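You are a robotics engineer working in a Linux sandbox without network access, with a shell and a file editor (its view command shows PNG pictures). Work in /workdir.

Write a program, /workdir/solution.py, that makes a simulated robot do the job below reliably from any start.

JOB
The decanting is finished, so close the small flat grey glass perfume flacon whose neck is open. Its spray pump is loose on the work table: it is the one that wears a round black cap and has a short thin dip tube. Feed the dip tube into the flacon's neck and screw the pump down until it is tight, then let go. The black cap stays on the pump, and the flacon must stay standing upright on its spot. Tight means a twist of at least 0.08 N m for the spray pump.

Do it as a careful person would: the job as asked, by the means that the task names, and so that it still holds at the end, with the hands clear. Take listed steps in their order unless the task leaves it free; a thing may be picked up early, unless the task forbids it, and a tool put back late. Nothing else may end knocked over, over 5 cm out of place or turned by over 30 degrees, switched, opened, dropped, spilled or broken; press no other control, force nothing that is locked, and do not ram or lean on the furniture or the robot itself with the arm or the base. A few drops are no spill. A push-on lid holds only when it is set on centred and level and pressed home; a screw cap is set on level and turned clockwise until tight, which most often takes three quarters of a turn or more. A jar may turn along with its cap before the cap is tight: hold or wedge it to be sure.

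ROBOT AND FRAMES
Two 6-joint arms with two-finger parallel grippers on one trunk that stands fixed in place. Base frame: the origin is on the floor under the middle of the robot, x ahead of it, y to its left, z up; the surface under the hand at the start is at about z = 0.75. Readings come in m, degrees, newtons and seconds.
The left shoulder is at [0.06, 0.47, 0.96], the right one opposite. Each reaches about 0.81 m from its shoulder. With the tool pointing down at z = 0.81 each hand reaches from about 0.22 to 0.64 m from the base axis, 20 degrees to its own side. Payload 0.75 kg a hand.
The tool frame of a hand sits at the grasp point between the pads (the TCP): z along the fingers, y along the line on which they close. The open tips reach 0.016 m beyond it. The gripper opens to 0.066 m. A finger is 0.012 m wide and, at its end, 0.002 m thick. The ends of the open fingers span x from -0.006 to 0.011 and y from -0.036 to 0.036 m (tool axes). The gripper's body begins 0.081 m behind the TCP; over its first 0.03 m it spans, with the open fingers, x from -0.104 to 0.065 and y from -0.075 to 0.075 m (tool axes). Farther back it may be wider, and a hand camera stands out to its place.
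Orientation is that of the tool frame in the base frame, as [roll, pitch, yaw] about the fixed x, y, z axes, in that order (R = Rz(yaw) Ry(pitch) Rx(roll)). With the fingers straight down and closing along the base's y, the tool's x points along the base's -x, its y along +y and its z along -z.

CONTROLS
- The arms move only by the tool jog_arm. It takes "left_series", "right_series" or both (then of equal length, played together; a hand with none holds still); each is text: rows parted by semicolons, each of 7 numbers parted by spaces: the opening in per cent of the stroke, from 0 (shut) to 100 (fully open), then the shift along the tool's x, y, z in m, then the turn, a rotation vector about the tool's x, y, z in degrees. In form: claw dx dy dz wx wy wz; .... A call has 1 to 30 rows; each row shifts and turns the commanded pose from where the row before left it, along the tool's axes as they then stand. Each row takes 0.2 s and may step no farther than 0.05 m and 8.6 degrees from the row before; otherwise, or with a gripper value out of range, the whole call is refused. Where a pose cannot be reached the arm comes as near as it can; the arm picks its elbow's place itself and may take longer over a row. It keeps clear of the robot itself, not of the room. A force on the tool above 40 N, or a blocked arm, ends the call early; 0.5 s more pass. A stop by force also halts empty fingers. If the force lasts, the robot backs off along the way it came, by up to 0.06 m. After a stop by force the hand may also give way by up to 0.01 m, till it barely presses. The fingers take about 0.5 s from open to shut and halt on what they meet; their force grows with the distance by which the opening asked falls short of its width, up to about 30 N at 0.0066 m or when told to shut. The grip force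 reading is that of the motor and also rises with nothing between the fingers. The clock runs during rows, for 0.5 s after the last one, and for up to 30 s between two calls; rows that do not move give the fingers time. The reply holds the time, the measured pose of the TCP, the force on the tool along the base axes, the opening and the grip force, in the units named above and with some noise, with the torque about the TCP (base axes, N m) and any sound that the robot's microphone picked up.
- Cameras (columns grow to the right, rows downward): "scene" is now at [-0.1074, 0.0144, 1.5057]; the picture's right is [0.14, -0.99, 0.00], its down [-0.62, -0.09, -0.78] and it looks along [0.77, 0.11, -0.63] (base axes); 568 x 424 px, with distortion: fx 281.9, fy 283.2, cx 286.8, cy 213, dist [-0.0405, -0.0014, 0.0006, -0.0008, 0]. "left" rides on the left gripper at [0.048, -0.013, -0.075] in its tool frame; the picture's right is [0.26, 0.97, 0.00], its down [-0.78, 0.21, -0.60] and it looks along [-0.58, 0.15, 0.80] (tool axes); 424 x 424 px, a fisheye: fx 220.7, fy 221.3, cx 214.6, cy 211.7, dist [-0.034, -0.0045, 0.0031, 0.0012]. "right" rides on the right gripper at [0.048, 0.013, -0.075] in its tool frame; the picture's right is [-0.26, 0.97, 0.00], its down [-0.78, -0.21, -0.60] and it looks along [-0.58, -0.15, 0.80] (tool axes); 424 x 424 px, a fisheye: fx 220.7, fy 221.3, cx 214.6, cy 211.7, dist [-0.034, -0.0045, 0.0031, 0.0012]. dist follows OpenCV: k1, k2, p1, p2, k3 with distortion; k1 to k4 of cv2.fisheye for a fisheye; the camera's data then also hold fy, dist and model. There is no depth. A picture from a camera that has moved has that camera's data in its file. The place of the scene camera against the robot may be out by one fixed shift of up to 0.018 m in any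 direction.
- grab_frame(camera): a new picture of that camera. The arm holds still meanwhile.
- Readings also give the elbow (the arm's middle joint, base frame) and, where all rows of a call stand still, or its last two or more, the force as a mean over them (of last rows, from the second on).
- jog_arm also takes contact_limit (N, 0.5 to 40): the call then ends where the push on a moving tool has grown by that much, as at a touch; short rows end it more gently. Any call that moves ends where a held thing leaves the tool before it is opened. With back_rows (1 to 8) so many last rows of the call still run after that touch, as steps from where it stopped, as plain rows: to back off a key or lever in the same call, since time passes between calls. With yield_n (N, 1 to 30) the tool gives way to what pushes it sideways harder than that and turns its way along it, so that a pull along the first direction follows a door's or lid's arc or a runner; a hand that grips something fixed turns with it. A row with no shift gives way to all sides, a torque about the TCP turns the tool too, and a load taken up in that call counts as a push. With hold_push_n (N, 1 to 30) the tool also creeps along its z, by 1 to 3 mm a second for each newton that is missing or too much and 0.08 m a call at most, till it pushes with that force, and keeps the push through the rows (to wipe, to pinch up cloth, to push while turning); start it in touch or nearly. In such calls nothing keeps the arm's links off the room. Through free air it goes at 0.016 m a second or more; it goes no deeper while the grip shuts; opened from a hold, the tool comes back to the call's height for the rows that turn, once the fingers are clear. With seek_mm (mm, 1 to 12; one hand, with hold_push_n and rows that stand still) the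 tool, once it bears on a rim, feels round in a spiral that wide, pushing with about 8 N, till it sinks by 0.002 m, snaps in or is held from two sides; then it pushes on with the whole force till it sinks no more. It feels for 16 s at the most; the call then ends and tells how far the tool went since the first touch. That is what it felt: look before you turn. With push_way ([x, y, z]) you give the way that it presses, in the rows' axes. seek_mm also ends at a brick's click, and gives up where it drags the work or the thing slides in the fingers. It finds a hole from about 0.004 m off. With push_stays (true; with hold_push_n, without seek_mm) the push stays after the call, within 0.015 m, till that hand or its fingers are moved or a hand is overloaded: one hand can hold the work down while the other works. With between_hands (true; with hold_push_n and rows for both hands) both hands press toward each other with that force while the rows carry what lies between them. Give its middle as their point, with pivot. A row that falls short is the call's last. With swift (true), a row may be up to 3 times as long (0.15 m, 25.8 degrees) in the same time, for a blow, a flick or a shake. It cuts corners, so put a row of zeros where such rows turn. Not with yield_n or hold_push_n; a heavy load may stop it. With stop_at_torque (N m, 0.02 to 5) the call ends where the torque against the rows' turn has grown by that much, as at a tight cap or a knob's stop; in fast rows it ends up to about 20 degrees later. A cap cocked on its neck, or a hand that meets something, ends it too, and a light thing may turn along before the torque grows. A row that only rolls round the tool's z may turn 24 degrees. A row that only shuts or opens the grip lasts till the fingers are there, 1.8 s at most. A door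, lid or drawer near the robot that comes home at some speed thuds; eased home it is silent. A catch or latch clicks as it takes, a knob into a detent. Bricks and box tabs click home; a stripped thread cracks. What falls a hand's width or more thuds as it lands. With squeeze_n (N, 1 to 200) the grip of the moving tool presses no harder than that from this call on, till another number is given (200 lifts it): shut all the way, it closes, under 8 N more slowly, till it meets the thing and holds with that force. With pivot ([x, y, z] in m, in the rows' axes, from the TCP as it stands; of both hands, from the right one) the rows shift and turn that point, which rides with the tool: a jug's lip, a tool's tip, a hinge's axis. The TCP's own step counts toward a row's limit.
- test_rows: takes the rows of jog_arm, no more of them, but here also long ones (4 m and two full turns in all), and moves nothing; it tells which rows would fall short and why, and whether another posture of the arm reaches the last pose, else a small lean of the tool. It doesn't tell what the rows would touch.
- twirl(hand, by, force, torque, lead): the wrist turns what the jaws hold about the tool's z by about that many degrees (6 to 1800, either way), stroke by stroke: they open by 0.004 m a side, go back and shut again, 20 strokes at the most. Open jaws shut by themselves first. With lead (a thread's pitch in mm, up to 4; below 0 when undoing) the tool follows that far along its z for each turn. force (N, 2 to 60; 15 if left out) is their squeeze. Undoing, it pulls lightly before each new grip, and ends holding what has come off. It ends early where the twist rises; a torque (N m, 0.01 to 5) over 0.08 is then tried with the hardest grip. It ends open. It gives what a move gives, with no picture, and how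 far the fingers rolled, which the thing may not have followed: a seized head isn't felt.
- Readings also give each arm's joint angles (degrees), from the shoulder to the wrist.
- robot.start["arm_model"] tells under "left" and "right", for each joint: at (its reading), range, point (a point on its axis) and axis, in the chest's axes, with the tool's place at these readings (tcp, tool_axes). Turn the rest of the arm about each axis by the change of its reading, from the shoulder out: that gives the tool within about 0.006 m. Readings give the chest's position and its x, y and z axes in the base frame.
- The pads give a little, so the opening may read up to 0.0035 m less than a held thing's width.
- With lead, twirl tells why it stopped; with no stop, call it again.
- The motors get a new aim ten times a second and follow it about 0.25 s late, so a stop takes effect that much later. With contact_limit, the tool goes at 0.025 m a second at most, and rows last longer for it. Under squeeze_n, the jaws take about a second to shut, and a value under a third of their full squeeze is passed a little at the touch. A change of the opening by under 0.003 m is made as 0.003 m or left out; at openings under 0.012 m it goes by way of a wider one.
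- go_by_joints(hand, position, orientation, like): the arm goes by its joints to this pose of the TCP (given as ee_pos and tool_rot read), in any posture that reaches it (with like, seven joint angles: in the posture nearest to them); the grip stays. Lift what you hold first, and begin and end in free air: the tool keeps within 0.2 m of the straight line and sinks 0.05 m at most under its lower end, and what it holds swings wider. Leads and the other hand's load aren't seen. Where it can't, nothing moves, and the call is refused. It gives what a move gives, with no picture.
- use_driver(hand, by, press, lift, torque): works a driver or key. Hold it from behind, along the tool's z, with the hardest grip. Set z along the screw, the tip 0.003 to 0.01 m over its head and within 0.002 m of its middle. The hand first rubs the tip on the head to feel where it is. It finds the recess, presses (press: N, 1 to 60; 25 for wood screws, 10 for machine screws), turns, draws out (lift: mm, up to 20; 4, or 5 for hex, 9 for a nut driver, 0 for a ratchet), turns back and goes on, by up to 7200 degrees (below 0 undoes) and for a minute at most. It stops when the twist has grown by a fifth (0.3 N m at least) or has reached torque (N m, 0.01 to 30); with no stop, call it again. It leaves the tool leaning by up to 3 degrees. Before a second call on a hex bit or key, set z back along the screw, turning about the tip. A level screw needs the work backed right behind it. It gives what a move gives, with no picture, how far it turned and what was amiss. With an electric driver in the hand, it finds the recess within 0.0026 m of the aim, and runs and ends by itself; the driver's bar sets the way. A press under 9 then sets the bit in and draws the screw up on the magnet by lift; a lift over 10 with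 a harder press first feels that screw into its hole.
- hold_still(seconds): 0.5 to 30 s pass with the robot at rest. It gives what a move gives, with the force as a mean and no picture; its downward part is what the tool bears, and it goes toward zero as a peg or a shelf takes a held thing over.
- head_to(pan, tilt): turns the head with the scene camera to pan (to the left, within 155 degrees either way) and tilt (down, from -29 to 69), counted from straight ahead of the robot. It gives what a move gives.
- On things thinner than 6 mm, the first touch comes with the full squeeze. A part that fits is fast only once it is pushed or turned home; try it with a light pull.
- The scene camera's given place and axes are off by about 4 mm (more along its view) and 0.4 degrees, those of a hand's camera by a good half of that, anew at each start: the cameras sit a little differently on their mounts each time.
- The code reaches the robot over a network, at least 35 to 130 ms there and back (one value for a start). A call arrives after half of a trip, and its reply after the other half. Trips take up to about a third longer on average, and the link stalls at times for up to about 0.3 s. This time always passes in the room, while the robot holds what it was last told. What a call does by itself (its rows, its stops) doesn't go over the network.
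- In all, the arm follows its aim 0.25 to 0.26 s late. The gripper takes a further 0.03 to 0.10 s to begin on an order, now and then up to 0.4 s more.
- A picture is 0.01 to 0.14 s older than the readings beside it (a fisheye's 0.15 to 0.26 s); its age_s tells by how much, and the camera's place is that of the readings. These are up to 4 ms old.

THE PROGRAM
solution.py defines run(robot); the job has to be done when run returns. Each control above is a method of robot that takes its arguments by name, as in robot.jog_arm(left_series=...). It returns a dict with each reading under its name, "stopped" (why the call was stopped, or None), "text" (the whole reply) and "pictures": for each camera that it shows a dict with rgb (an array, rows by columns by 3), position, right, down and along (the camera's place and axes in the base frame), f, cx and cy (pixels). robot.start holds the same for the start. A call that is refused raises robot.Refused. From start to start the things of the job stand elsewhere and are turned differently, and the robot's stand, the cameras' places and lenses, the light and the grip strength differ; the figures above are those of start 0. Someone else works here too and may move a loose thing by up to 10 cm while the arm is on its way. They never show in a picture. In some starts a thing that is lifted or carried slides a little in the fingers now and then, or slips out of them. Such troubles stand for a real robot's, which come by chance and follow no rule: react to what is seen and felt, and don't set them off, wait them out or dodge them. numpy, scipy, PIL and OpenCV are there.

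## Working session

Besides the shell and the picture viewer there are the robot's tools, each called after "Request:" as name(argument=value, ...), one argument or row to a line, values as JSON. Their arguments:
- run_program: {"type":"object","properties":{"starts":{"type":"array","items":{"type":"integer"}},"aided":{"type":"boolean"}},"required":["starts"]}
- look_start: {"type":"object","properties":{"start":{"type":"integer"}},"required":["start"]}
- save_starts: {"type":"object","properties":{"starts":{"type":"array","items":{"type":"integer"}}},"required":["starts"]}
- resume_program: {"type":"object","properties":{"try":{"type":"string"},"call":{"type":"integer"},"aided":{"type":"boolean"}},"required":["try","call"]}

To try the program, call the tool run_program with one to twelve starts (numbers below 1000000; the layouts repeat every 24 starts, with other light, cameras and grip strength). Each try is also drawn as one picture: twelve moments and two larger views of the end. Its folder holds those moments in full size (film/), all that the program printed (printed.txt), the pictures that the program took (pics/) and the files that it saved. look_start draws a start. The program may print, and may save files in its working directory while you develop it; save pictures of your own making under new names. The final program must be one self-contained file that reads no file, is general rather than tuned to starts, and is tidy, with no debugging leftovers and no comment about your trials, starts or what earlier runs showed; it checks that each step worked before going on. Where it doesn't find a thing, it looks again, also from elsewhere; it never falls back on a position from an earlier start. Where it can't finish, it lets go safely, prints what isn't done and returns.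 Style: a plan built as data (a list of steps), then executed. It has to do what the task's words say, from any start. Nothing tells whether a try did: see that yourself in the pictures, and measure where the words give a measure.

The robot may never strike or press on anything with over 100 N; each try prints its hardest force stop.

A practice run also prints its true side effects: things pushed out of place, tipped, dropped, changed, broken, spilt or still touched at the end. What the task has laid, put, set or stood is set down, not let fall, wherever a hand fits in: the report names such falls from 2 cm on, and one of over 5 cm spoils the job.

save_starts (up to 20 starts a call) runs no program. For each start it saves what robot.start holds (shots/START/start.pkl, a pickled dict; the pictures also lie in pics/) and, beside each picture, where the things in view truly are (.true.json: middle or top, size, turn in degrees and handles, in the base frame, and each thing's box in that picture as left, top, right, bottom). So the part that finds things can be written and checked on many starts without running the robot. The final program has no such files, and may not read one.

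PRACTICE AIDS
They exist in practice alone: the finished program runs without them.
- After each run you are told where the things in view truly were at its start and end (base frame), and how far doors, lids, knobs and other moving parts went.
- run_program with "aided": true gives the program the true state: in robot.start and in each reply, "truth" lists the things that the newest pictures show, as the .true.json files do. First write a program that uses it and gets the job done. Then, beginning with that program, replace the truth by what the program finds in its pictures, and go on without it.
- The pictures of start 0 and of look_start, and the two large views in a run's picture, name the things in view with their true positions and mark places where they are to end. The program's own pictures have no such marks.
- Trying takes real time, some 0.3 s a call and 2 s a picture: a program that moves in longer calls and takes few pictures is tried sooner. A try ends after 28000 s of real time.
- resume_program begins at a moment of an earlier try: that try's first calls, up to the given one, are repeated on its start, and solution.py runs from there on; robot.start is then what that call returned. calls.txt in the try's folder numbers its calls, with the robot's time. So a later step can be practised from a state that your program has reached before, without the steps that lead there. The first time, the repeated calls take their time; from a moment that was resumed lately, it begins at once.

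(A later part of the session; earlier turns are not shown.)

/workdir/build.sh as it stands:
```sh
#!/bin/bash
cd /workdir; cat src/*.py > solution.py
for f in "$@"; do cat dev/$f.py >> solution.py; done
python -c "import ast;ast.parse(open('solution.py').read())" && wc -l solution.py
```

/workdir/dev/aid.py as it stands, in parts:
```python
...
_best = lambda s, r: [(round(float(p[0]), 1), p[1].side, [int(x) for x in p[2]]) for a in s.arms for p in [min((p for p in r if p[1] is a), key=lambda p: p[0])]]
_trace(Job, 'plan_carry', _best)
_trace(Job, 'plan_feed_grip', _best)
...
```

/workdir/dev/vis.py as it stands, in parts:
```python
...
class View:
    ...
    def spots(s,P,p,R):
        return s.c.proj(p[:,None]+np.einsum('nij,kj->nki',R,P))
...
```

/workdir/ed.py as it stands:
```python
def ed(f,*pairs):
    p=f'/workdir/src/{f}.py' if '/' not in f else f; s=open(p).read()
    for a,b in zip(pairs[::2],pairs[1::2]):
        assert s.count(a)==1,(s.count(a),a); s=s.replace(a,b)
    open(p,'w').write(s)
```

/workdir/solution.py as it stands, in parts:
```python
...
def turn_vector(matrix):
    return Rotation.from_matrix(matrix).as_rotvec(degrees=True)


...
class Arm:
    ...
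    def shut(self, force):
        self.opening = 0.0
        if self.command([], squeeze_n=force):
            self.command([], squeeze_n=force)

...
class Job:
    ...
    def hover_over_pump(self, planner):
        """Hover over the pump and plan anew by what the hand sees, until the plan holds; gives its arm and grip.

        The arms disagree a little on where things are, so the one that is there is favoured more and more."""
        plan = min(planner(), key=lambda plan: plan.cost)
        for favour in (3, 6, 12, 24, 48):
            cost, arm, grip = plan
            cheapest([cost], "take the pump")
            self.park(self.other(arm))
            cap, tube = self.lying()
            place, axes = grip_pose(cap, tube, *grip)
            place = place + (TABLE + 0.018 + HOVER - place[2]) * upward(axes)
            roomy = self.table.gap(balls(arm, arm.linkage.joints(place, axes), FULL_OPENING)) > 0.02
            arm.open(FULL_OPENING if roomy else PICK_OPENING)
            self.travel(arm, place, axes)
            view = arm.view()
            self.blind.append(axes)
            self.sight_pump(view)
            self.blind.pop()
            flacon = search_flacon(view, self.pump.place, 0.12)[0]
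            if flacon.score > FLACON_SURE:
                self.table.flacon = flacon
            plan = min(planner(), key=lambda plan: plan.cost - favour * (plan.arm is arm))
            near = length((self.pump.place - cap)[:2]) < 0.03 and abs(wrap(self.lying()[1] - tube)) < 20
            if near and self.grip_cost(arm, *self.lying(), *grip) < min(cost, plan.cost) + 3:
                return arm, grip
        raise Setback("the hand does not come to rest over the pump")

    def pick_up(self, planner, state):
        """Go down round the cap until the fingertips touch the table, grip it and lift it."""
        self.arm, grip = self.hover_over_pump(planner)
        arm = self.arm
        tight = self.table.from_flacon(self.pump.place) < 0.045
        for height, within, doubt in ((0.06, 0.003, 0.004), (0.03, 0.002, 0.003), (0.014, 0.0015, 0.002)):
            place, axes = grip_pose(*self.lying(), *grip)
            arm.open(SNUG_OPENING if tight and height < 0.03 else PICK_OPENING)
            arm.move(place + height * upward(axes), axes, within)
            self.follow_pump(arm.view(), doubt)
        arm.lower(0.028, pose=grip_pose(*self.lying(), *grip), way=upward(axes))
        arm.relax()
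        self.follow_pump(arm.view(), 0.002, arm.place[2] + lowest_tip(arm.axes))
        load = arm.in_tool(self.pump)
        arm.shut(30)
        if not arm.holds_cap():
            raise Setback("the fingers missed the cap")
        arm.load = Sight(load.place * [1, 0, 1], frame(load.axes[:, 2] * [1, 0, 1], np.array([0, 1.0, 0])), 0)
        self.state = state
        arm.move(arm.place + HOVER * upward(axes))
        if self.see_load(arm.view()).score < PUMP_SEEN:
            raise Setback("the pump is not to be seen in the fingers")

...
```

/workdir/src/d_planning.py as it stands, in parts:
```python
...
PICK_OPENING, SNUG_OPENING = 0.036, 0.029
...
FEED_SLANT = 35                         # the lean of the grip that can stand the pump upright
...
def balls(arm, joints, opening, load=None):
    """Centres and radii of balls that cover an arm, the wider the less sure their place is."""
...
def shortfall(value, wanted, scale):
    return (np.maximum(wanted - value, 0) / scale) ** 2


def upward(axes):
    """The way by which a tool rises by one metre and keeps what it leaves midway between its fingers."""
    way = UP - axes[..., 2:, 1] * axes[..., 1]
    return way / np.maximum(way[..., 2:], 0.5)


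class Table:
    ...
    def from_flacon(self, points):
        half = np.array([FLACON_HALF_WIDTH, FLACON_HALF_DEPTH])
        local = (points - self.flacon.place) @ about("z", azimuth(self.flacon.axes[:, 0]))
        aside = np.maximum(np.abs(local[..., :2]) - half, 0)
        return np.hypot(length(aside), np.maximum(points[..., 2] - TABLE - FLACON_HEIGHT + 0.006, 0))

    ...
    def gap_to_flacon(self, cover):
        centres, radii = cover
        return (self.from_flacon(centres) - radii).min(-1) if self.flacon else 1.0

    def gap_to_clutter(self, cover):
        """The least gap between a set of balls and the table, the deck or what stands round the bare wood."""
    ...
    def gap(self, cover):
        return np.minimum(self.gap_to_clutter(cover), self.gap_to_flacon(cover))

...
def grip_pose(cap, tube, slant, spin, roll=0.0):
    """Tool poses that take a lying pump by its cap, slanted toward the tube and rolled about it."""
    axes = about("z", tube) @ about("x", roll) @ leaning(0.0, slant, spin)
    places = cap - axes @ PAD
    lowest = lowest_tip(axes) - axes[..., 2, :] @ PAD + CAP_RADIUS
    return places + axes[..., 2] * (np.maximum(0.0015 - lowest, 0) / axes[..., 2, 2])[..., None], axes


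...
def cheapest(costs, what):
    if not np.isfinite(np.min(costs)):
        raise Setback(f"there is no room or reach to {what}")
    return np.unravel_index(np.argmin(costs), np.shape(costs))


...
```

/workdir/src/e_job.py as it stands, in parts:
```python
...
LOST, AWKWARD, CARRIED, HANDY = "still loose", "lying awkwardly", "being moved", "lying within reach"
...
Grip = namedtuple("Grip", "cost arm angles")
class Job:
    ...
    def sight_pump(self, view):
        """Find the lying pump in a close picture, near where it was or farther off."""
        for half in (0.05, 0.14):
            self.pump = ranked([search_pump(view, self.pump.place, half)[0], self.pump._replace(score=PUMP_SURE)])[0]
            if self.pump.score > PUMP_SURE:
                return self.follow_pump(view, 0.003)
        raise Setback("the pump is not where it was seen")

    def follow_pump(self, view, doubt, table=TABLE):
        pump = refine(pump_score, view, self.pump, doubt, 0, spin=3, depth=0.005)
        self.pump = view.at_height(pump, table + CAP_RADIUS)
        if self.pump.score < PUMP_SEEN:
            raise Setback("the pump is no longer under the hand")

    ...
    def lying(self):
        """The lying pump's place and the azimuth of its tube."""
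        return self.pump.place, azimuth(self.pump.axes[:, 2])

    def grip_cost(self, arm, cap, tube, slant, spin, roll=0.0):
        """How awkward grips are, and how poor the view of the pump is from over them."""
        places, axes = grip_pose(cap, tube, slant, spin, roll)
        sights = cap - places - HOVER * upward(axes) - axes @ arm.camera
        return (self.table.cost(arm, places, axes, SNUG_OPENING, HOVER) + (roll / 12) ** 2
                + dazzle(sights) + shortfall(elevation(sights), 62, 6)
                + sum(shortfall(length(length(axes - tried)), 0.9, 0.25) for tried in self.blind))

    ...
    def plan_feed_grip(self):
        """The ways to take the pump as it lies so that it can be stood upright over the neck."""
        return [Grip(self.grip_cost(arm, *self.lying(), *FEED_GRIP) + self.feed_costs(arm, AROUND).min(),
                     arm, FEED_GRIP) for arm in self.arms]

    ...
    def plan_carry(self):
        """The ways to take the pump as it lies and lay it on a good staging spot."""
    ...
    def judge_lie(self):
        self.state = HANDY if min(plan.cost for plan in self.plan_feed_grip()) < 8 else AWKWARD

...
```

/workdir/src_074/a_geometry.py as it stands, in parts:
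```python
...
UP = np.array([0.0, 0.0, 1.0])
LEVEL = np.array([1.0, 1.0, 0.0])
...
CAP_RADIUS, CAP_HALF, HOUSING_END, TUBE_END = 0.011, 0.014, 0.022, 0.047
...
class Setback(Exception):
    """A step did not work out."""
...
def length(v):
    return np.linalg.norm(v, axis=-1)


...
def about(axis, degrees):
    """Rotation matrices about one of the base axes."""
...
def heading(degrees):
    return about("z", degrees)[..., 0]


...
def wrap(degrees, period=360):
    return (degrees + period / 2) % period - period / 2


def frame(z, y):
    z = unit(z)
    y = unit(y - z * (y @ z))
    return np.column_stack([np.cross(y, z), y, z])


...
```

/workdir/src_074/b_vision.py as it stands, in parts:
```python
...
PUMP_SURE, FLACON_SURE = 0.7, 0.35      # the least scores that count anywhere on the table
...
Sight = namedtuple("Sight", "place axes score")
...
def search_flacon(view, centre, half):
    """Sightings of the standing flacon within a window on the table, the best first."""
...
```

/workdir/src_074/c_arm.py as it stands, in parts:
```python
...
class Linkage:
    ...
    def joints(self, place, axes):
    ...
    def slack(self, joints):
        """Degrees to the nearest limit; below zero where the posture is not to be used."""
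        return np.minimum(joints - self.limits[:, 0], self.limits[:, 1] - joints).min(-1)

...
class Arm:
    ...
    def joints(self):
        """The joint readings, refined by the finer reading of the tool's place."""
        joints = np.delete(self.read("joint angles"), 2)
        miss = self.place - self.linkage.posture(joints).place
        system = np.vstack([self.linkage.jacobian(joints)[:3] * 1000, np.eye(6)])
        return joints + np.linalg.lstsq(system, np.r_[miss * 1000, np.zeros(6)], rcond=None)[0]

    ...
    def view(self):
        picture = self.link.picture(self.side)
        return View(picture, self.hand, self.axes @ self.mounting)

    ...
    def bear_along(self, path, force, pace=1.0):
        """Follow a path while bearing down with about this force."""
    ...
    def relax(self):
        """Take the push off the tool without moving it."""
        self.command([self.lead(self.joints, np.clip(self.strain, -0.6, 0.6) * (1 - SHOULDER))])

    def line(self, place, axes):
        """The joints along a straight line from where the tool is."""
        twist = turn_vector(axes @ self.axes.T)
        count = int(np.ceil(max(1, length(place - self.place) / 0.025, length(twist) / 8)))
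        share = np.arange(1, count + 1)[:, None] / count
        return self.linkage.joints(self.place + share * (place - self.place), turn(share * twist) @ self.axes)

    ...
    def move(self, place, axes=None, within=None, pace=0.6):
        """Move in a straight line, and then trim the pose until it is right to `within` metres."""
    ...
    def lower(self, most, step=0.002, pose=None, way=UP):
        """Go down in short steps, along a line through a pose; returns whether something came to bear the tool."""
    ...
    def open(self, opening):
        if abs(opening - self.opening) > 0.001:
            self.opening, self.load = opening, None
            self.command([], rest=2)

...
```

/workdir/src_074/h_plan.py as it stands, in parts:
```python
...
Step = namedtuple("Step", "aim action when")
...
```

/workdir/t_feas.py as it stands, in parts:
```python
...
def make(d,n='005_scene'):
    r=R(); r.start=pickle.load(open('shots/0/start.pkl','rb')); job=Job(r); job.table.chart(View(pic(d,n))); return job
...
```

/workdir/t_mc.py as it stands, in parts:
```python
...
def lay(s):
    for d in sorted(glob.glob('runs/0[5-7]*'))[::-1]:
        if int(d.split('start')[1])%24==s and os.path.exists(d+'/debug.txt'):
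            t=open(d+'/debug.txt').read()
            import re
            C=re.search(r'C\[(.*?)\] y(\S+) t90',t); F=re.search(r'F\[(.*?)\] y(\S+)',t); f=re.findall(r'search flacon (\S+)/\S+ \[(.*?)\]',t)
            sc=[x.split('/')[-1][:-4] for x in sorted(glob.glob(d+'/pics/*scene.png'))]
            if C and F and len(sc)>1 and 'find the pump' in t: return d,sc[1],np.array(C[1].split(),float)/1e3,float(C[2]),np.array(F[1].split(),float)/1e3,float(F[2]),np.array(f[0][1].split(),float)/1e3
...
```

View /workdir/m.png

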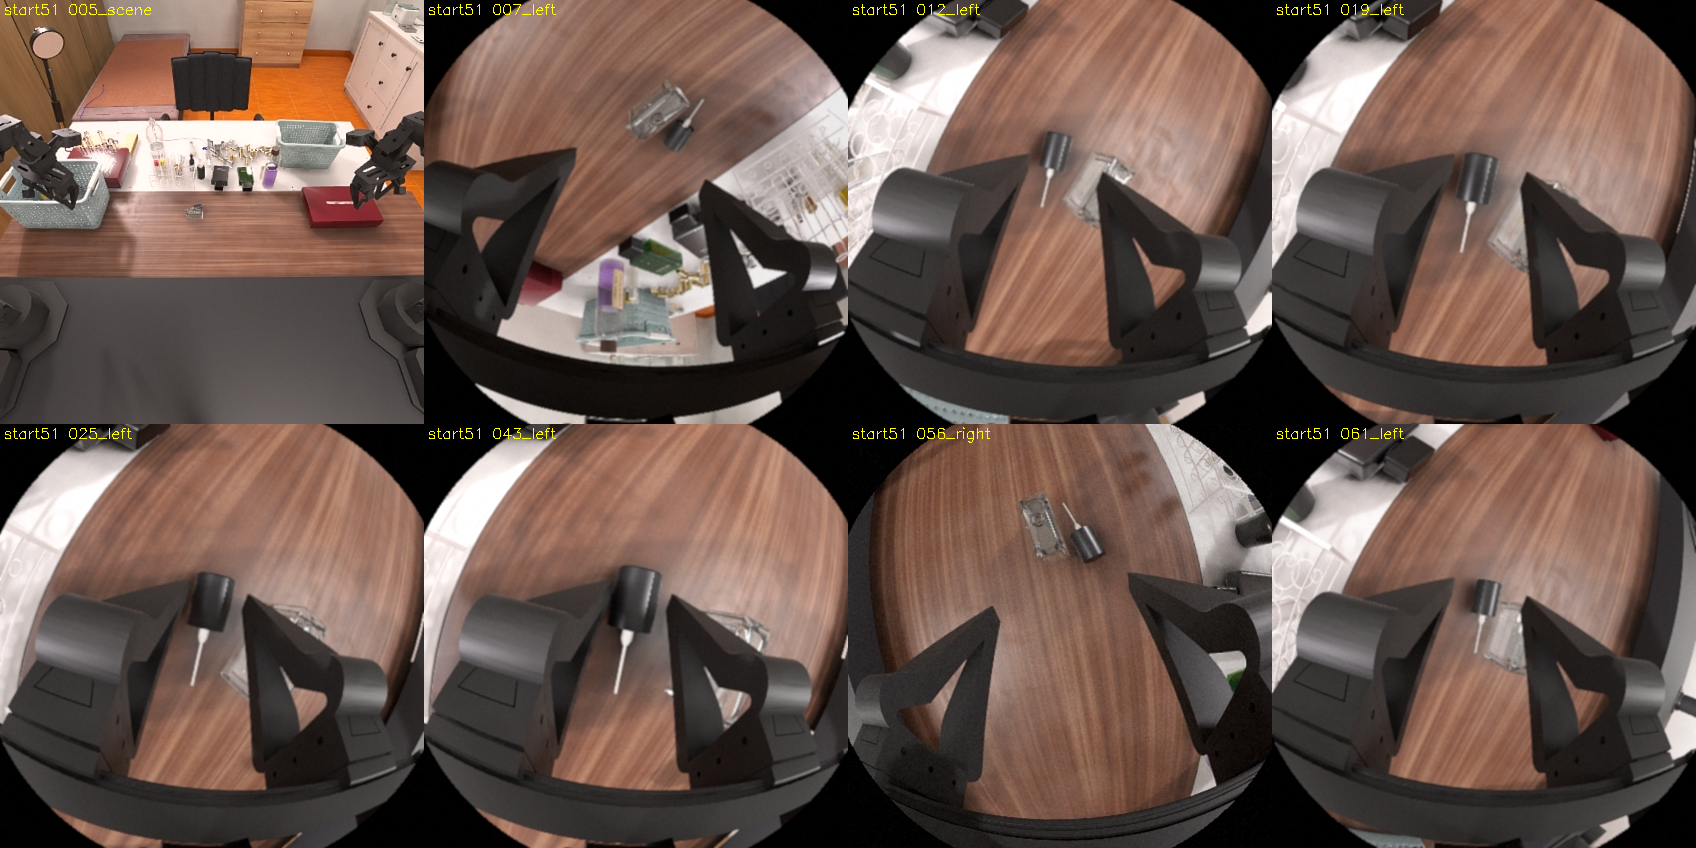

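```bash
cd /workdir; cp -r src src_076; cat > e77.py <<'EOF'
from ed import ed
ed('e_job',
'''LOST, AWKWARD, CARRIED, HANDY = "still loose", "lying awkwardly", "being moved", "lying within reach"
HELD, SUNK, ON_NECK = "in the hand", "held on the neck", "loose on the neck"
''','''LOST, HEMMED, AWKWARD = "still loose", "lying too near the flacon", "lying awkwardly"
CARRIED, HANDY = "being moved", "lying within reach"
HELD, SUNK, ON_NECK = "in the hand", "held on the neck", "loose on the neck"
''',
'''FEED_GRIP = (FEED_SLANT, 180)
''','''FEED_GRIP = (FEED_SLANT, 180)
ON_TOP = 0.018 * UP                     # from a grip round the lying cap to fingertips that rest on it
SLIDE_OPENING, SLIDE_PUSH = 0.014, 5
''',
'''        self.blind = []  ''','''        self.slides = 0                 # how often it has been slid along the table
        self.blind = []  ''',
'''    def hover_over_pump(self, planner):
''','''    def slide_spots(self):
        """Places along the pump's axis to which it could be slid clear of the flacon, with their costs."""
        (cap, tube), gap = self.lying(), self.table.from_flacon
        shifts = np.arange(-0.09, 0.1, 0.01)
        track = cap + np.linspace(0, shifts, 10)[..., None] * heading(tube)
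        costs = (shortfall(gap(track[-1]), 0.055, 0.007) + (shifts / 0.08) ** 2
                 + shortfall(gap(track).min(0), min(gap(cap), CAP_RADIUS + 0.005), 0.001)
                 + shortfall(gap(track + TUBE_END * heading(tube)).min(0), 0.008, 0.001) * (shifts > 0))
        return track[-1], costs

    def plan_slide(self):
        """The ways to slide the pump with the fingertips set in a row on its cap, seen from the open side."""
        (cap, tube), (spots, costs) = self.lying(), self.slide_spots()
        plans = []
        for arm, grip in product(self.arms, product((0,), (90, 270), range(-24, 25, 8))):
            camera_side = grip_pose(cap, tube, *grip)[1][:, 0]
            hidden = shortfall(self.table.from_flacon(cap + 0.025 * camera_side), 0.02, 0.006)
            first, last = (self.grip_cost(arm, place + ON_TOP, tube, *grip) for place in (cap, spots))
            plans.append(Grip(hidden + (costs + np.maximum(first, last)).min(), arm, grip))
        return plans

    def hover_over_pump(self, planner):
''',
'''            flacon = search_flacon(view, self.pump.place, 0.12)[0]
            if flacon.score > FLACON_SURE:
                self.table.flacon = flacon
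''','''            flacon, error = search_flacon(view, self.pump.place, 0.12)[0], self.pump.place - cap
            if flacon.score > FLACON_SURE:
                self.table.flacon = flacon
            elif length(error) < 0.02:
                self.table.flacon = self.table.flacon._replace(place=self.table.flacon.place + error * LEVEL)
''',
'''            near = length((self.pump.place - cap)[:2]) < 0.03 and abs(wrap(self.lying()[1] - tube)) < 20
            if near and self.grip_cost(arm, *self.lying(), *grip) < min(cost, plan.cost) + 3:
                return arm, grip
        raise Setback("the hand does not come to rest over the pump")
''','''            near = length(error) < 0.03 and abs(wrap(self.lying()[1] - tube)) < 20
            if near and self.grip_cost(arm, *self.lying(), *grip) < min(cost, plan.cost) + favour:
                return arm, grip
        raise Setback("the hand does not come to rest over the pump")

    def slide_clear(self):
        """Set the fingertips on the cap and draw the pump along its axis until there is room to grip it."""
        arm, grip = self.hover_over_pump(self.plan_slide)
        self.slides += 1
        arm.open(SLIDE_OPENING)
        for height, within, doubt in ((0.045, 0.003, 0.004), (0.018, 0.0015, 0.003)):
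            place, axes = grip_pose(*self.lying(), *grip)
            arm.move(place + ON_TOP + height * upward(axes), axes, within)
            self.follow_pump(arm.view(), doubt)
        (cap, tube), (spots, costs) = self.lying(), self.slide_spots()
        spot = spots[cheapest(costs + self.grip_cost(arm, spots + ON_TOP, tube, *grip), "slide the pump")]
        if not arm.lower(0.03, pose=grip_pose(cap + ON_TOP, tube, *grip)):
            raise Setback("the cap is not under the fingers")
        arm.bear_along(arm.line(arm.place + spot - cap, arm.axes), SLIDE_PUSH, 0.25)
        arm.relax()
        self.pump, self.state = self.pump._replace(place=spot), LOST
        arm.move(arm.place + 0.05 * UP)
        arm.open(PICK_OPENING)
        self.sight_pump(arm.view())
        self.judge_lie()
''',
'''        self.state = HANDY if min(plan.cost for plan in self.plan_feed_grip()) < 8 else AWKWARD
''','''        def least(planner):
            return min(plan.cost for plan in planner())

        if least(self.plan_feed_grip) < 8:
            self.state = HANDY
        elif self.table.from_flacon(self.pump.place) > 0.04:
            self.state = AWKWARD
        else:
            self.state = HEMMED if least(self.plan_slide) + 5 * self.slides < least(self.plan_carry) else AWKWARD
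''',
'''        if self.state in (AWKWARD, HANDY):
''','''        if self.state in (HEMMED, AWKWARD, HANDY):
''')
ed('h_plan','{LOST, AWKWARD, HANDY}','{LOST, HEMMED, AWKWARD, HANDY}',
'''    Step("take the pump to move it"''','''    Step("slide the pump clear of the flacon", Job.slide_clear, {HEMMED}),
    Step("take the pump to move it"''')
EOF
python e77.py; ./build.sh; cat > t_sl.py <<'EOF'
from t_mc import *
import time
for s in range(24):
    d,sc,C,cy,F,fy,head=lay(s); job=make(d,sc); job.table.corner=job.table.corner+(F-head)[:2]
    job.table.flacon=Sight(np.r_[F[:2],0.802],about('z',fy),1); tube=cy-90
    job.pump=Sight(np.r_[C[:2],0.761],frame(heading(tube),UP),1)
    g=job.table.from_flacon(job.pump.place)
    if g>0.06: print(s,'%.0f'%(g*1e3),end='; '); continue
    for dx in (0,-0.01,-0.018) if s==3 else (0,):
        job.pump=job.pump._replace(place=np.r_[C[:2],0.761]+[dx,0,0])
        t=time.time(); P=job.plan_slide(); t=time.time()-t
        b=lambda r:[(round(float(p[0]), 1), p[1].side, [int(x) for x in p[2]]) for a in job.arms for p in [min((p for p in r if p[1] is a), key=lambda p: p[0])]]
        p=min(P,key=lambda p:p.cost); spots,costs=job.slide_spots(); c=costs+job.grip_cost(p.arm,spots+ON_TOP,tube,*p.angles)
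        job.judge_lie()
        print('\n',s,'gap %.0f'%(1e3*job.table.from_flacon(job.pump.place)),job.state,'slide',b(P),'%.2fs'%t,(spots[np.argmin(c)]-job.pump.place)*1e3,'carry',b(job.plan_carry()),'feed',b(job.plan_feed_grip()))
EOF
export OMP_NUM_THREADS=1; python t_sl.py
```

```text
1841 solution.py

 0 gap 45 lying awkwardly slide [(inf, 'left', [0, 90, -24]), (5.3, 'right', [0, 270, -24])] 0.05s [ 9.1 -4.1  0. ] carry [(6.5, 'left', [-25, 0, 16]), (4.2, 'right', [-10, 0, -16])] feed [(inf, 'left', [35, 180]), (inf, 'right', [35, 180])]
1 144; 2 186; 
 3 gap 31 lying too near the flacon slide [(5.8, 'left', [0, 270, -16]), (inf, 'right', [0, 90, -24])] 0.05s [-24.8  86.5   0. ] carry [(27.4, 'left', [-15, 0, 8]), (27.7, 'right', [40, 180, -16])] feed [(inf, 'left', [35, 180]), (inf, 'right', [35, 180])]

 3 gap 21 lying too near the flacon slide [(36.0, 'left', [0, 270, -8]), (inf, 'right', [0, 90, -24])] 0.05s [ 0. -0.  0.] carry [(59.1, 'left', [-20, 0, 16]), (60.2, 'right', [40, 180, -16])] feed [(inf, 'left', [35, 180]), (inf, 'right', [35, 180])]

 3 gap 13 lying too near the flacon slide [(69.5, 'left', [0, 270, -16]), (inf, 'right', [0, 90, -24])] 0.05s [  5.5 -19.2   0. ] carry [(inf, 'left', [-50, 0, -24]), (80.8, 'right', [40, 0, -24])] feed [(inf, 'left', [35, 180]), (inf, 'right', [35, 180])]

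 4 gap 59 lying awkwardly slide [(inf, 'left', [0, 90, -24]), (inf, 'right', [0, 90, -24])] 0.05s [-73.1  32.5   0. ] carry [(1.1, 'left', [-15, 0, 0]), (inf, 'right', [-50, 0, -24])] feed [(inf, 'left', [35, 180]), (inf, 'right', [35, 180])]
5 112; 
 6 gap 40 lying too near the flacon slide [(2.9, 'left', [0, 270, -8]), (inf, 'right', [0, 90, -24])] 0.05s [-63.9  28.5   0. ] carry [(3.5, 'left', [0, 180, -8]), (inf, 'right', [-50, 0, -24])] feed [(67.3, 'left', [35, 180]), (inf, 'right', [35, 180])]
7 111; 8 77; 9 138; 10 61; 11 140; 12 120; 13 112; 14 86; 15 156; 16 69; 17 155; 
 18 gap 44 lying awkwardly slide [(inf, 'left', [0, 90, -24]), (5.7, 'right', [0, 270, -24])] 0.05s [ 9.1 -4.1  0. ] carry [(1.5, 'left', [-15, 0, 0]), (4.6, 'right', [-10, 0, -16])] feed [(inf, 'left', [35, 180]), (inf, 'right', [35, 180])]
19 120; 20 87; 21 121; 22 124; 
 23 gap 51 lying awkwardly slide [(2.0, 'left', [0, 90, 8]), (inf, 'right', [0, 90, -24])] 0.05s [-18.3   8.1   0. ] carry [(0.3, 'left', [-10, 180, 0]), (inf, 'right', [-50, 0, -24])] feed [(inf, 'left', [35, 180]), (inf, 'right', [35, 180])]
```

```bash
cd /workdir; cat > t_sl2.py <<'EOF'
from t_mc import *
s=3
d,sc,C,cy,F,fy,head=lay(s); job=make(d,sc); job.table.corner=job.table.corner+(F-head)[:2]
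job.table.flacon=Sight(np.r_[F[:2],0.802],about('z',fy),1); tube=cy-90
print(F,C,tube)
for dx in (0,-0.015):
  job.pump=Sight(np.r_[C[:2],0.761]+[dx,0,0],frame(heading(tube),UP),1)
  spots,costs=job.slide_spots(); print(costs.round(0))
  for arm in job.arms:
    out=[]
    for g in product(range(-30,31,10),(90,270),range(-24,25,8)):
        f=job.grip_cost(arm,job.pump.place+ON_TOP,tube,*g); l=job.grip_cost(arm,spots+ON_TOP,tube,*g)
        t=costs+np.maximum(f,l); 
        pl,ax=grip_pose(job.pump.place+ON_TOP,tube,*g); q=arm.linkage.joints(pl,ax); cov=balls(arm,q,SNUG_OPENING)
        out.append((t[:8].min(),t[11:].min(),f,g,np.argmin(t[:8])-9,ax[:,0].round(1),q.round(0),arm.linkage.slack(q).round(0),(job.table.gap_to_flacon(cov)*1e3).round(0),(job.table.gap_to_clutter(cov)*1e3).round(0)))
    for o in sorted(out,key=lambda o:o[0])[:5]: print(arm.side,'%.1f %.1f %.1f'%o[:3],*o[3:])
EOF
export OMP_NUM_THREADS=1; python t_sl2.py
```

```text
[0.4 0.1 0.8] [0.5 0.1 0.8] -254.0
[ 1.  1.  1.  1.  0.  2.  4.  6.  9. 12. 15. 19. 24. 27. 25. 17.  9.  4.  1.]
left 2.0 3.0 1.6 (-20, 270, 0) -5 [ 1.   0.3 -0. ] [  41.   47.   70.   15.   46. -132.] 19.0 10.0 38.0
left 3.5 4.5 3.0 (-20, 270, -8) -5 [1.  0.3 0.1] [  43.   45.   76.    6.   38. -126.] 21.0 7.0 38.0
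left 4.0 3.0 1.6 (-20, 270, 8) -4 [ 1.   0.3 -0.1] [  38.   51.   64.   22.   55. -136.] 15.0 13.0 39.0
left 4.9 5.9 4.5 (-30, 270, 0) -5 [ 1.   0.3 -0. ] [  38.   44.   81.   31.   34. -148.] 22.0 8.0 35.0
left 5.0 6.0 4.6 (-20, 90, -8) -5 [-1.  -0.3 -0.1] [43. 45. 76.  6. 38. 54.] 21.0 5.0 25.0
right 6.2 31.2 5.8 (20, 270, -24) -5 [0.9 0.3 0.4] [  50.   57.   54.    6.   39. -154.] 7.0 10.0 38.0
right 6.2 inf 5.8 (30, 90, -16) -5 [-0.9 -0.3 -0.3] [45. 60. 49. 26. 46. 11.] 3.0 14.0 17.0
right 10.2 32.2 9.8 (30, 90, -24) -5 [-0.9 -0.3 -0.4] [47. 55. 60. 28. 32.  5.] 11.0 10.0 35.0
right 12.0 40.6 11.6 (20, 90, -24) -5 [-0.9 -0.3 -0.4] [50. 57. 53.  6. 39. 26.] 7.0 8.0 39.0
right inf inf inf (-30, 90, -24) -9 [-0.9 -0.3 -0.4] [ 63.  79.  11. -37.  97.  51.] -35.0 6.0 37.0
[  1.   1.   1.   1.   4.   9.  16.  22.  26.  31.  47.  85. 144. 185. 164. 139. 140. 138. 117.]
left 26.0 117.6 22.1 (-30, 270, 24) -5 [ 0.9  0.3 -0.4] [  32.   51.   68.   44.   59. -148.] 15.0 2.0 34.0
left 30.0 113.9 26.1 (-20, 270, 8) -5 [ 1.   0.3 -0.1] [  39.   48.   69.   22.   53. -136.] 18.0 -2.0 39.0
left 31.1 116.6 30.3 (-30, 270, 16) -7 [ 0.9  0.3 -0.3] [  35.   47.   74.   41.   50. -150.] 19.0 -1.0 36.0
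left 32.5 115.3 16.2 (-20, 270, 16) -3 [ 0.9  0.3 -0.3] [  37.   52.   62.   28.   62. -137.] 14.0 1.0 39.0
left 38.9 125.4 35.0 (-20, 90, 8) -5 [-1.  -0.3  0.1] [39. 49. 68. 22. 53. 44.] 17.0 -3.0 11.0
right 21.0 142.3 20.2 (30, 90, -16) -7 [-0.9 -0.3 -0.3] [47. 57. 55. 27. 43. 10.] 9.0 1.0 31.0
right 25.6 inf 24.8 (20, 270, -16) -7 [0.9 0.3 0.3] [  50.   60.   46.   11.   50. -154.] 0.0 -1.0 39.0
right 34.9 153.5 34.1 (30, 90, -24) -7 [-0.9 -0.3 -0.4] [48. 53. 65. 29. 30.  5.] 13.0 -2.0 36.0
right 38.3 137.6 37.5 (20, 270, -24) -7 [0.9 0.3 0.4] [  51.   55.   58.    6.   36. -152.] 11.0 -3.0 38.0
right 47.5 154.8 46.7 (20, 90, -24) -7 [-0.9 -0.3 -0.4] [51. 55. 58.  6. 36. 27.] 11.0 -4.0 39.0
```

```bash
cd /workdir; cat > e78.py <<'EOF'
from ed import ed
ed('e_job',
'''SLIDE_OPENING, SLIDE_PUSH = 0.014, 5
''','''SLIDE_PUSH = 5                          # N
''',
'''        shifts = np.arange(-0.09, 0.1, 0.01)
''','''        shifts = np.outer((-1, 1), np.arange(0.025, 0.09, 0.01)).ravel()
''',
'''        """The ways to slide the pump with the fingertips set in a row on its cap, seen from the open side."""
''','''        """The ways to slide the pump with the fingertips set across its cap and the camera on the open side."""
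''',
'''product((0,), (90, 270), range(-24, 25, 8))''','''product(range(-30, 31, 10), (90, 270), range(-24, 25, 8))''',
'''            plans.append(Grip(hidden + (costs + np.maximum(first, last)).min(), arm, grip))
''','''            plans.append(Grip(hidden + (grip[0] / 30) ** 2 + (costs + np.maximum(first, last)).min(), arm, grip))
''',
'''        plan = min(planner(), key=lambda plan: plan.cost)
        for favour''','''        def ready(plan):
            return plan.arm is arm and length(turn_vector(grip_pose(*self.lying(), *plan.angles)[1] @ axes.T)) < 16

        plan = min(planner(), key=lambda plan: plan.cost)
        for favour''',
'''            plan = min(planner(), key=lambda plan: plan.cost - favour * (plan.arm is arm))
            near = length(error) < 0.03 and abs(wrap(self.lying()[1] - tube)) < 20
            if near and self.grip_cost(arm, *self.lying(), *grip) < min(cost, plan.cost) + favour:
                return arm, grip
''','''            plan = min(planner(), key=lambda plan: plan.cost - favour * (int(plan.arm is arm) + ready(plan)))
            if ready(plan) and length(error) < 0.03 and np.isfinite(plan.cost):
                return arm, plan.angles
''',
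'''        arm.open(SLIDE_OPENING)
''','''        arm.shut(30)
''',
'''        elif self.table.from_flacon(self.pump.place) > 0.04:
''','''        elif self.table.from_flacon(self.pump.place) > 0.037:
''',
'''least(self.plan_slide) + 5 * self.slides <''','''least(self.plan_slide) + 2 + 8 * self.slides <''')
EOF
python e78.py; ./build.sh; awk 'length>120' solution.py;  export OMP_NUM_THREADS=1; python t_sl.py; grep -n "_trace(Job, 'plan_carry'" dev/aid.py; sed -i "s/^_trace(Job, 'plan_carry', _best)/_trace(Job, 'plan_carry', _best); _trace(Job, 'plan_slide', _best)/" dev/aid.py
```

```text
1843 solution.py

 0 gap 45 lying awkwardly slide [(15.9, 'left', [-30, 90, 24]), (7.1, 'right', [-10, 270, -24])] 0.35s [ 22.8 -10.2   0. ] carry [(6.5, 'left', [-25, 0, 16]), (4.2, 'right', [-10, 0, -16])] feed [(inf, 'left', [35, 180]), (inf, 'right', [35, 180])]
1 144; 2 186; 
 3 gap 31 lying too near the flacon slide [(2.5, 'left', [-20, 270, 0]), (6.7, 'right', [20, 270, -24])] 0.35s [ 12.4 -43.3   0. ] carry [(27.4, 'left', [-15, 0, 8]), (27.7, 'right', [40, 180, -16])] feed [(inf, 'left', [35, 180]), (inf, 'right', [35, 180])]

 3 gap 21 lying too near the flacon slide [(13.4, 'left', [-20, 270, 8]), (20.0, 'right', [20, 270, -24])] 0.34s [ 12.4 -43.3   0. ] carry [(59.1, 'left', [-20, 0, 16]), (60.2, 'right', [40, 180, -16])] feed [(inf, 'left', [35, 180]), (inf, 'right', [35, 180])]

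 3 gap 13 lying too near the flacon slide [(36.8, 'left', [-30, 270, 24]), (36.4, 'right', [20, 270, -16])] 0.38s [ 17.9 -62.5   0. ] carry [(inf, 'left', [-50, 0, -24]), (80.8, 'right', [40, 0, -24])] feed [(inf, 'left', [35, 180]), (inf, 'right', [35, 180])]

 4 gap 59 lying awkwardly slide [(1.1, 'left', [-20, 270, 0]), (inf, 'right', [-30, 90, -24])] 0.34s [ 22.8 -10.2   0. ] carry [(1.1, 'left', [-15, 0, 0]), (inf, 'right', [-50, 0, -24])] feed [(inf, 'left', [35, 180]), (inf, 'right', [35, 180])]
5 112; 
 6 gap 40 lying awkwardly slide [(0.5, 'left', [10, 90, 0]), (inf, 'right', [-30, 90, -24])] 0.35s [ 22.8 -10.2   0. ] carry [(3.5, 'left', [0, 180, -8]), (inf, 'right', [-50, 0, -24])] feed [(67.3, 'left', [35, 180]), (inf, 'right', [35, 180])]
7 111; 8 77; 9 138; 10 61; 11 140; 12 120; 13 112; 14 86; 15 156; 16 69; 17 155; 
 18 gap 44 lying awkwardly slide [(2.2, 'left', [-20, 270, 8]), (5.8, 'right', [0, 270, -24])] 0.42s [ 22.8 -10.2   0. ] carry [(1.5, 'left', [-15, 0, 0]), (4.6, 'right', [-10, 0, -16])] feed [(inf, 'left', [35, 180]), (inf, 'right', [35, 180])]
19 120; 20 87; 21 121; 22 124; 
 23 gap 51 lying awkwardly slide [(0.2, 'left', [-10, 270, 0]), (inf, 'right', [-30, 90, -24])] 0.37s [-22.8  10.2   0. ] carry [(0.3, 'left', [-10, 180, 0]), (inf, 'right', [-50, 0, -24])] feed [(inf, 'left', [35, 180]), (inf, 'right', [35, 180])]
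71:_trace(Job, 'plan_carry', _best)
```

```bash
cd /workdir; ./build.sh aid
```

```text
1992 solution.py
```

Request:
run_program(
  starts=[51,75,243,99],
  aided=true,
)

```text
start 51: the program ran to its end; ended at 585 s after 427 calls; force stops 0; side effects: none; picture: runs/077_start51/film.png
truly, at the start (base frame, m): small perfume flacon middle [0.439, 0.066, 0.776], turned -93.0 degrees; toner cap middle [0.601, -0.214, 0.918], turned 178.0 degrees; round flacon cap middle [0.481, 0.058, 0.76], turned -164.0 degrees; flacon cap middle [0.583, -0.021, 0.764], turned 84.0 degrees; flacon cap middle [0.579, -0.129, 0.764], turned 93.0 degrees; toner bottle middle [0.601, -0.214, 0.835], turned 178.0 degrees; test tube middle [0.596, 0.117, 0.832], turned 90.0 degrees; test tube middle [0.603, 0.217, 0.832], turned 90.0 degrees; sample cap middle [0.633, -0.189, 0.815], turned 90.0 degrees; test tube middle [0.602, 0.192, 0.832], turned 90.0 degrees; test tube middle [0.6, 0.167, 0.832], turned 90.0 degrees; dropper cap middle [0.646, 0.05, 0.806], turned 125.0 degrees; test tube middle [0.598, 0.142, 0.832], turned 90.0 degrees; green perfume flacon middle [0.631, -0.126, 0.764], turned 93.0 degrees; black perfume flacon middle [0.636, -0.027, 0.764], turned 84.0 degrees; white-capped sample tube middle [0.633, -0.189, 0.781], turned 90.0 degrees
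truly, at the end (base frame, m): small perfume flacon middle [0.433, 0.063, 0.776], turned -91.0 degrees; lettered box lid middle [0.472, -0.454, 0.778], turned 91.0 degrees; large storage basket middle [0.476, 0.532, 0.83], turned 89.0 degrees; flat gift box middle [0.472, -0.454, 0.77], turned 91.0 degrees; toner cap middle [0.601, -0.214, 0.918], turned 178.0 degrees; sample cap middle [0.49, 0.6, 0.818], turned 90.0 degrees; round flacon cap middle [0.433, 0.063, 0.809], turned -137.0 degrees; test tube middle [0.603, 0.217, 0.832], turned 90.0 degrees; test tube middle [0.602, 0.192, 0.832], turned 90.0 degrees; slim glass vial middle [0.63, 0.396, 0.819], turned 88.0 degrees; slim glass vial middle [0.631, 0.415, 0.819], turned 88.0 degrees; toner bottle middle [0.601, -0.214, 0.835], turned 178.0 degrees; slim glass vial middle [0.633, 0.433, 0.819], turned 88.0 degrees; test tube middle [0.6, 0.167, 0.832], turned 90.0 degrees; slim glass vial middle [0.635, 0.452, 0.819], turned 88.0 degrees; slim glass vial middle [0.637, 0.471, 0.819], turned 88.0 degrees
done: the pump is tight on the flacon

start 75: the program ran to its end; ended at 579 s after 376 calls; force stops 0; side effects: none; picture: runs/077_start75/film.png
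truly, at the start (base frame, m): small perfume flacon middle [0.439, 0.066, 0.776], turned -93.0 degrees; test tube middle [0.603, 0.217, 0.832], turned 90.0 degrees; test tube middle [0.602, 0.192, 0.832], turned 90.0 degrees; test tube middle [0.6, 0.167, 0.832], turned 90.0 degrees; test tube middle [0.598, 0.142, 0.832], turned 90.0 degrees; test tube middle [0.596, 0.117, 0.832], turned 90.0 degrees; spray pump middle [0.474, 0.082, 0.76], turned -164.0 degrees; round flacon cap middle [0.481, 0.058, 0.76], turned -164.0 degrees; test tube rack middle [0.613, 0.154, 0.786], turned 86.0 degrees; white wiping cloth middle [0.475, 0.47, 0.754], its own corners [[0.538, 0.413, 0.754], [0.521, 0.542, 0.754], [0.412, 0.527, 0.754], [0.43, 0.398, 0.755]], 100% lying open; slim glass vial middle [0.63, 0.396, 0.819], turned 88.0 degrees; slim glass vial middle [0.631, 0.414, 0.819], turned 88.0 degrees; dropper cap middle [0.646, 0.049, 0.806], turned 125.0 degrees; large storage basket middle [0.476, 0.532, 0.83], turned 89.0 degrees; dropper cap middle [0.666, 0.084, 0.804], turned 120.0 degrees; slim glass vial middle [0.633, 0.433, 0.819], turned 88.0 degrees
truly, at the end (base frame, m): small perfume flacon middle [0.433, 0.069, 0.776], turned -87.0 degrees; lettered box lid middle [0.472, -0.454, 0.778], turned 91.0 degrees; large storage basket middle [0.476, 0.532, 0.83], turned 89.0 degrees; flat gift box middle [0.472, -0.454, 0.77], turned 91.0 degrees; toner cap middle [0.601, -0.214, 0.918], turned 178.0 degrees; sample cap middle [0.49, 0.6, 0.818], turned 90.0 degrees; round flacon cap middle [0.433, 0.069, 0.809], turned -60.0 degrees; test tube middle [0.603, 0.217, 0.832], turned 90.0 degrees; test tube middle [0.602, 0.192, 0.832], turned 90.0 degrees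; slim glass vial middle [0.63, 0.396, 0.819], turned 88.0 degrees; toner bottle middle [0.601, -0.214, 0.835], turned 178.0 degrees; slim glass vial middle [0.631, 0.414, 0.819], turned 88.0 degrees; slim glass vial middle [0.633, 0.433, 0.819], turned 88.0 degrees; test tube middle [0.6, 0.167, 0.832], turned 90.0 degrees; square sample cap middle [0.632, 0.215, 0.838], turned 98.0 degrees; slim glass vial middle [0.635, 0.452, 0.819], turned 88.0 degrees
done: the pump is tight on the flacon

start 243: the program ran to its end; ended at 571 s after 413 calls; force stops 0; side effects: none; picture: runs/077_start243/film.png
truly, at the start (base frame, m): small perfume flacon middle [0.439, 0.066, 0.776], turned -93.0 degrees; test tube middle [0.603, 0.217, 0.832], turned 90.0 degrees; slim glass vial middle [0.63, 0.396, 0.819], turned 88.0 degrees; slim glass vial middle [0.631, 0.414, 0.819], turned 88.0 degrees; test tube middle [0.602, 0.192, 0.832], turned 90.0 degrees; large storage basket middle [0.476, 0.532, 0.83], turned 89.0 degrees; slim glass vial middle [0.633, 0.433, 0.819], turned 88.0 degrees; test tube middle [0.6, 0.167, 0.832], turned 90.0 degrees; slim glass vial middle [0.635, 0.452, 0.819], turned 88.0 degrees; white wiping cloth middle [0.475, 0.47, 0.754], its own corners [[0.538, 0.413, 0.754], [0.521, 0.542, 0.754], [0.412, 0.527, 0.754], [0.43, 0.398, 0.755]], 100% lying open; toner cap middle [0.601, -0.214, 0.918], turned 178.0 degrees; slim glass vial middle [0.637, 0.471, 0.819], turned 88.0 degrees; test tube middle [0.598, 0.142, 0.832], turned 90.0 degrees; sample cap middle [0.45, 0.57, 0.818], turned 90.0 degrees; slim glass vial middle [0.636, 0.49, 0.819], turned 88.0 degrees; sample cap middle [0.515, 0.575, 0.818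], turned 90.0 degrees
truly, at the end (base frame, m): small perfume flacon middle [0.451, 0.064, 0.776], turned -70.0 degrees; lettered box lid middle [0.472, -0.454, 0.778], turned 91.0 degrees; large storage basket middle [0.476, 0.532, 0.83], turned 89.0 degrees; flat gift box middle [0.472, -0.454, 0.77], turned 91.0 degrees; toner cap middle [0.601, -0.214, 0.918], turned 178.0 degrees; test tube middle [0.603, 0.217, 0.832], turned 90.0 degrees; round flacon cap middle [0.451, 0.064, 0.809], turned 56.0 degrees; slim glass vial middle [0.63, 0.396, 0.819], turned 88.0 degrees; toner bottle middle [0.601, -0.214, 0.835], turned 178.0 degrees; test tube middle [0.602, 0.192, 0.832], turned 90.0 degrees; slim glass vial middle [0.631, 0.414, 0.819], turned 88.0 degrees; slim glass vial middle [0.633, 0.433, 0.819], turned 88.0 degrees; test tube middle [0.6, 0.167, 0.832], turned 90.0 degrees; slim glass vial middle [0.635, 0.452, 0.819], turned 88.0 degrees; slim glass vial middle [0.637, 0.471, 0.819], turned 88.0 degrees; slim glass vial middle [0.636, 0.49, 0.819], turned 88.0 degrees
truly, parts that move: silver button slides from 0 (shut) to 3 (open) mm: -0 at the start, -0 to -0 on the way, -0 at the end
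done: the pump is tight on the flacon

start 99: the program ran to its end; ended at 508 s after 352 calls; force stops 0; side effects: none; picture: runs/077_start99/film.png
truly, at the start (base frame, m): small perfume flacon middle [0.439, 0.066, 0.776], turned -93.0 degrees; toner cap middle [0.601, -0.214, 0.918], turned 178.0 degrees; test tube middle [0.602, 0.192, 0.832], turned 90.0 degrees; test tube middle [0.603, 0.217, 0.832], turned 90.0 degrees; test tube middle [0.6, 0.167, 0.832], turned 90.0 degrees; test tube middle [0.598, 0.142, 0.832], turned 90.0 degrees; test tube middle [0.596, 0.117, 0.832], turned 90.0 degrees; round flacon cap middle [0.481, 0.058, 0.76], turned -164.0 degrees; toner bottle middle [0.601, -0.214, 0.835], turned 178.0 degrees; flacon cap middle [0.579, -0.129, 0.764], turned 93.0 degrees; flacon cap middle [0.583, -0.021, 0.764], turned 84.0 degrees; sample cap middle [0.633, -0.189, 0.815], turned 90.0 degrees; test tube rack middle [0.613, 0.154, 0.786], turned 86.0 degrees; white-capped sample tube middle [0.633, -0.189, 0.781], turned 90.0 degrees; green perfume flacon middle [0.631, -0.126, 0.764], turned 93.0 degrees; dropper cap middle [0.646, 0.05, 0.806], turned 125.0 degrees
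truly, at the end (base frame, m): small perfume flacon middle [0.44, 0.066, 0.776], turned -100.0 degrees; lettered box lid middle [0.472, -0.454, 0.778], turned 91.0 degrees; large storage basket middle [0.476, 0.532, 0.83], turned 89.0 degrees; flat gift box middle [0.472, -0.454, 0.77], turned 91.0 degrees; toner cap middle [0.601, -0.214, 0.918], turned 178.0 degrees; sample cap middle [0.49, 0.6, 0.818], turned 90.0 degrees; test tube middle [0.603, 0.217, 0.832], turned 90.0 degrees; round flacon cap middle [0.44, 0.066, 0.809], turned -2.0 degrees; test tube middle [0.602, 0.192, 0.832], turned 90.0 degrees; slim glass vial middle [0.63, 0.396, 0.819], turned 88.0 degrees; toner bottle middle [0.601, -0.214, 0.835], turned 178.0 degrees; slim glass vial middle [0.631, 0.415, 0.819], turned 88.0 degrees; slim glass vial middle [0.633, 0.433, 0.819], turned 88.0 degrees; test tube middle [0.6, 0.167, 0.832], turned 90.0 degrees; slim glass vial middle [0.635, 0.452, 0.819], turned 88.0 degrees; square sample cap middle [0.631, 0.19, 0.842], turned 86.0 degrees
truly, parts that move: silver button slides from 0 (shut) to 3 (open) mm: -0 at the start, -0 to -0 on the way, -0 at the end
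done: the pump is tight on the flacon
```

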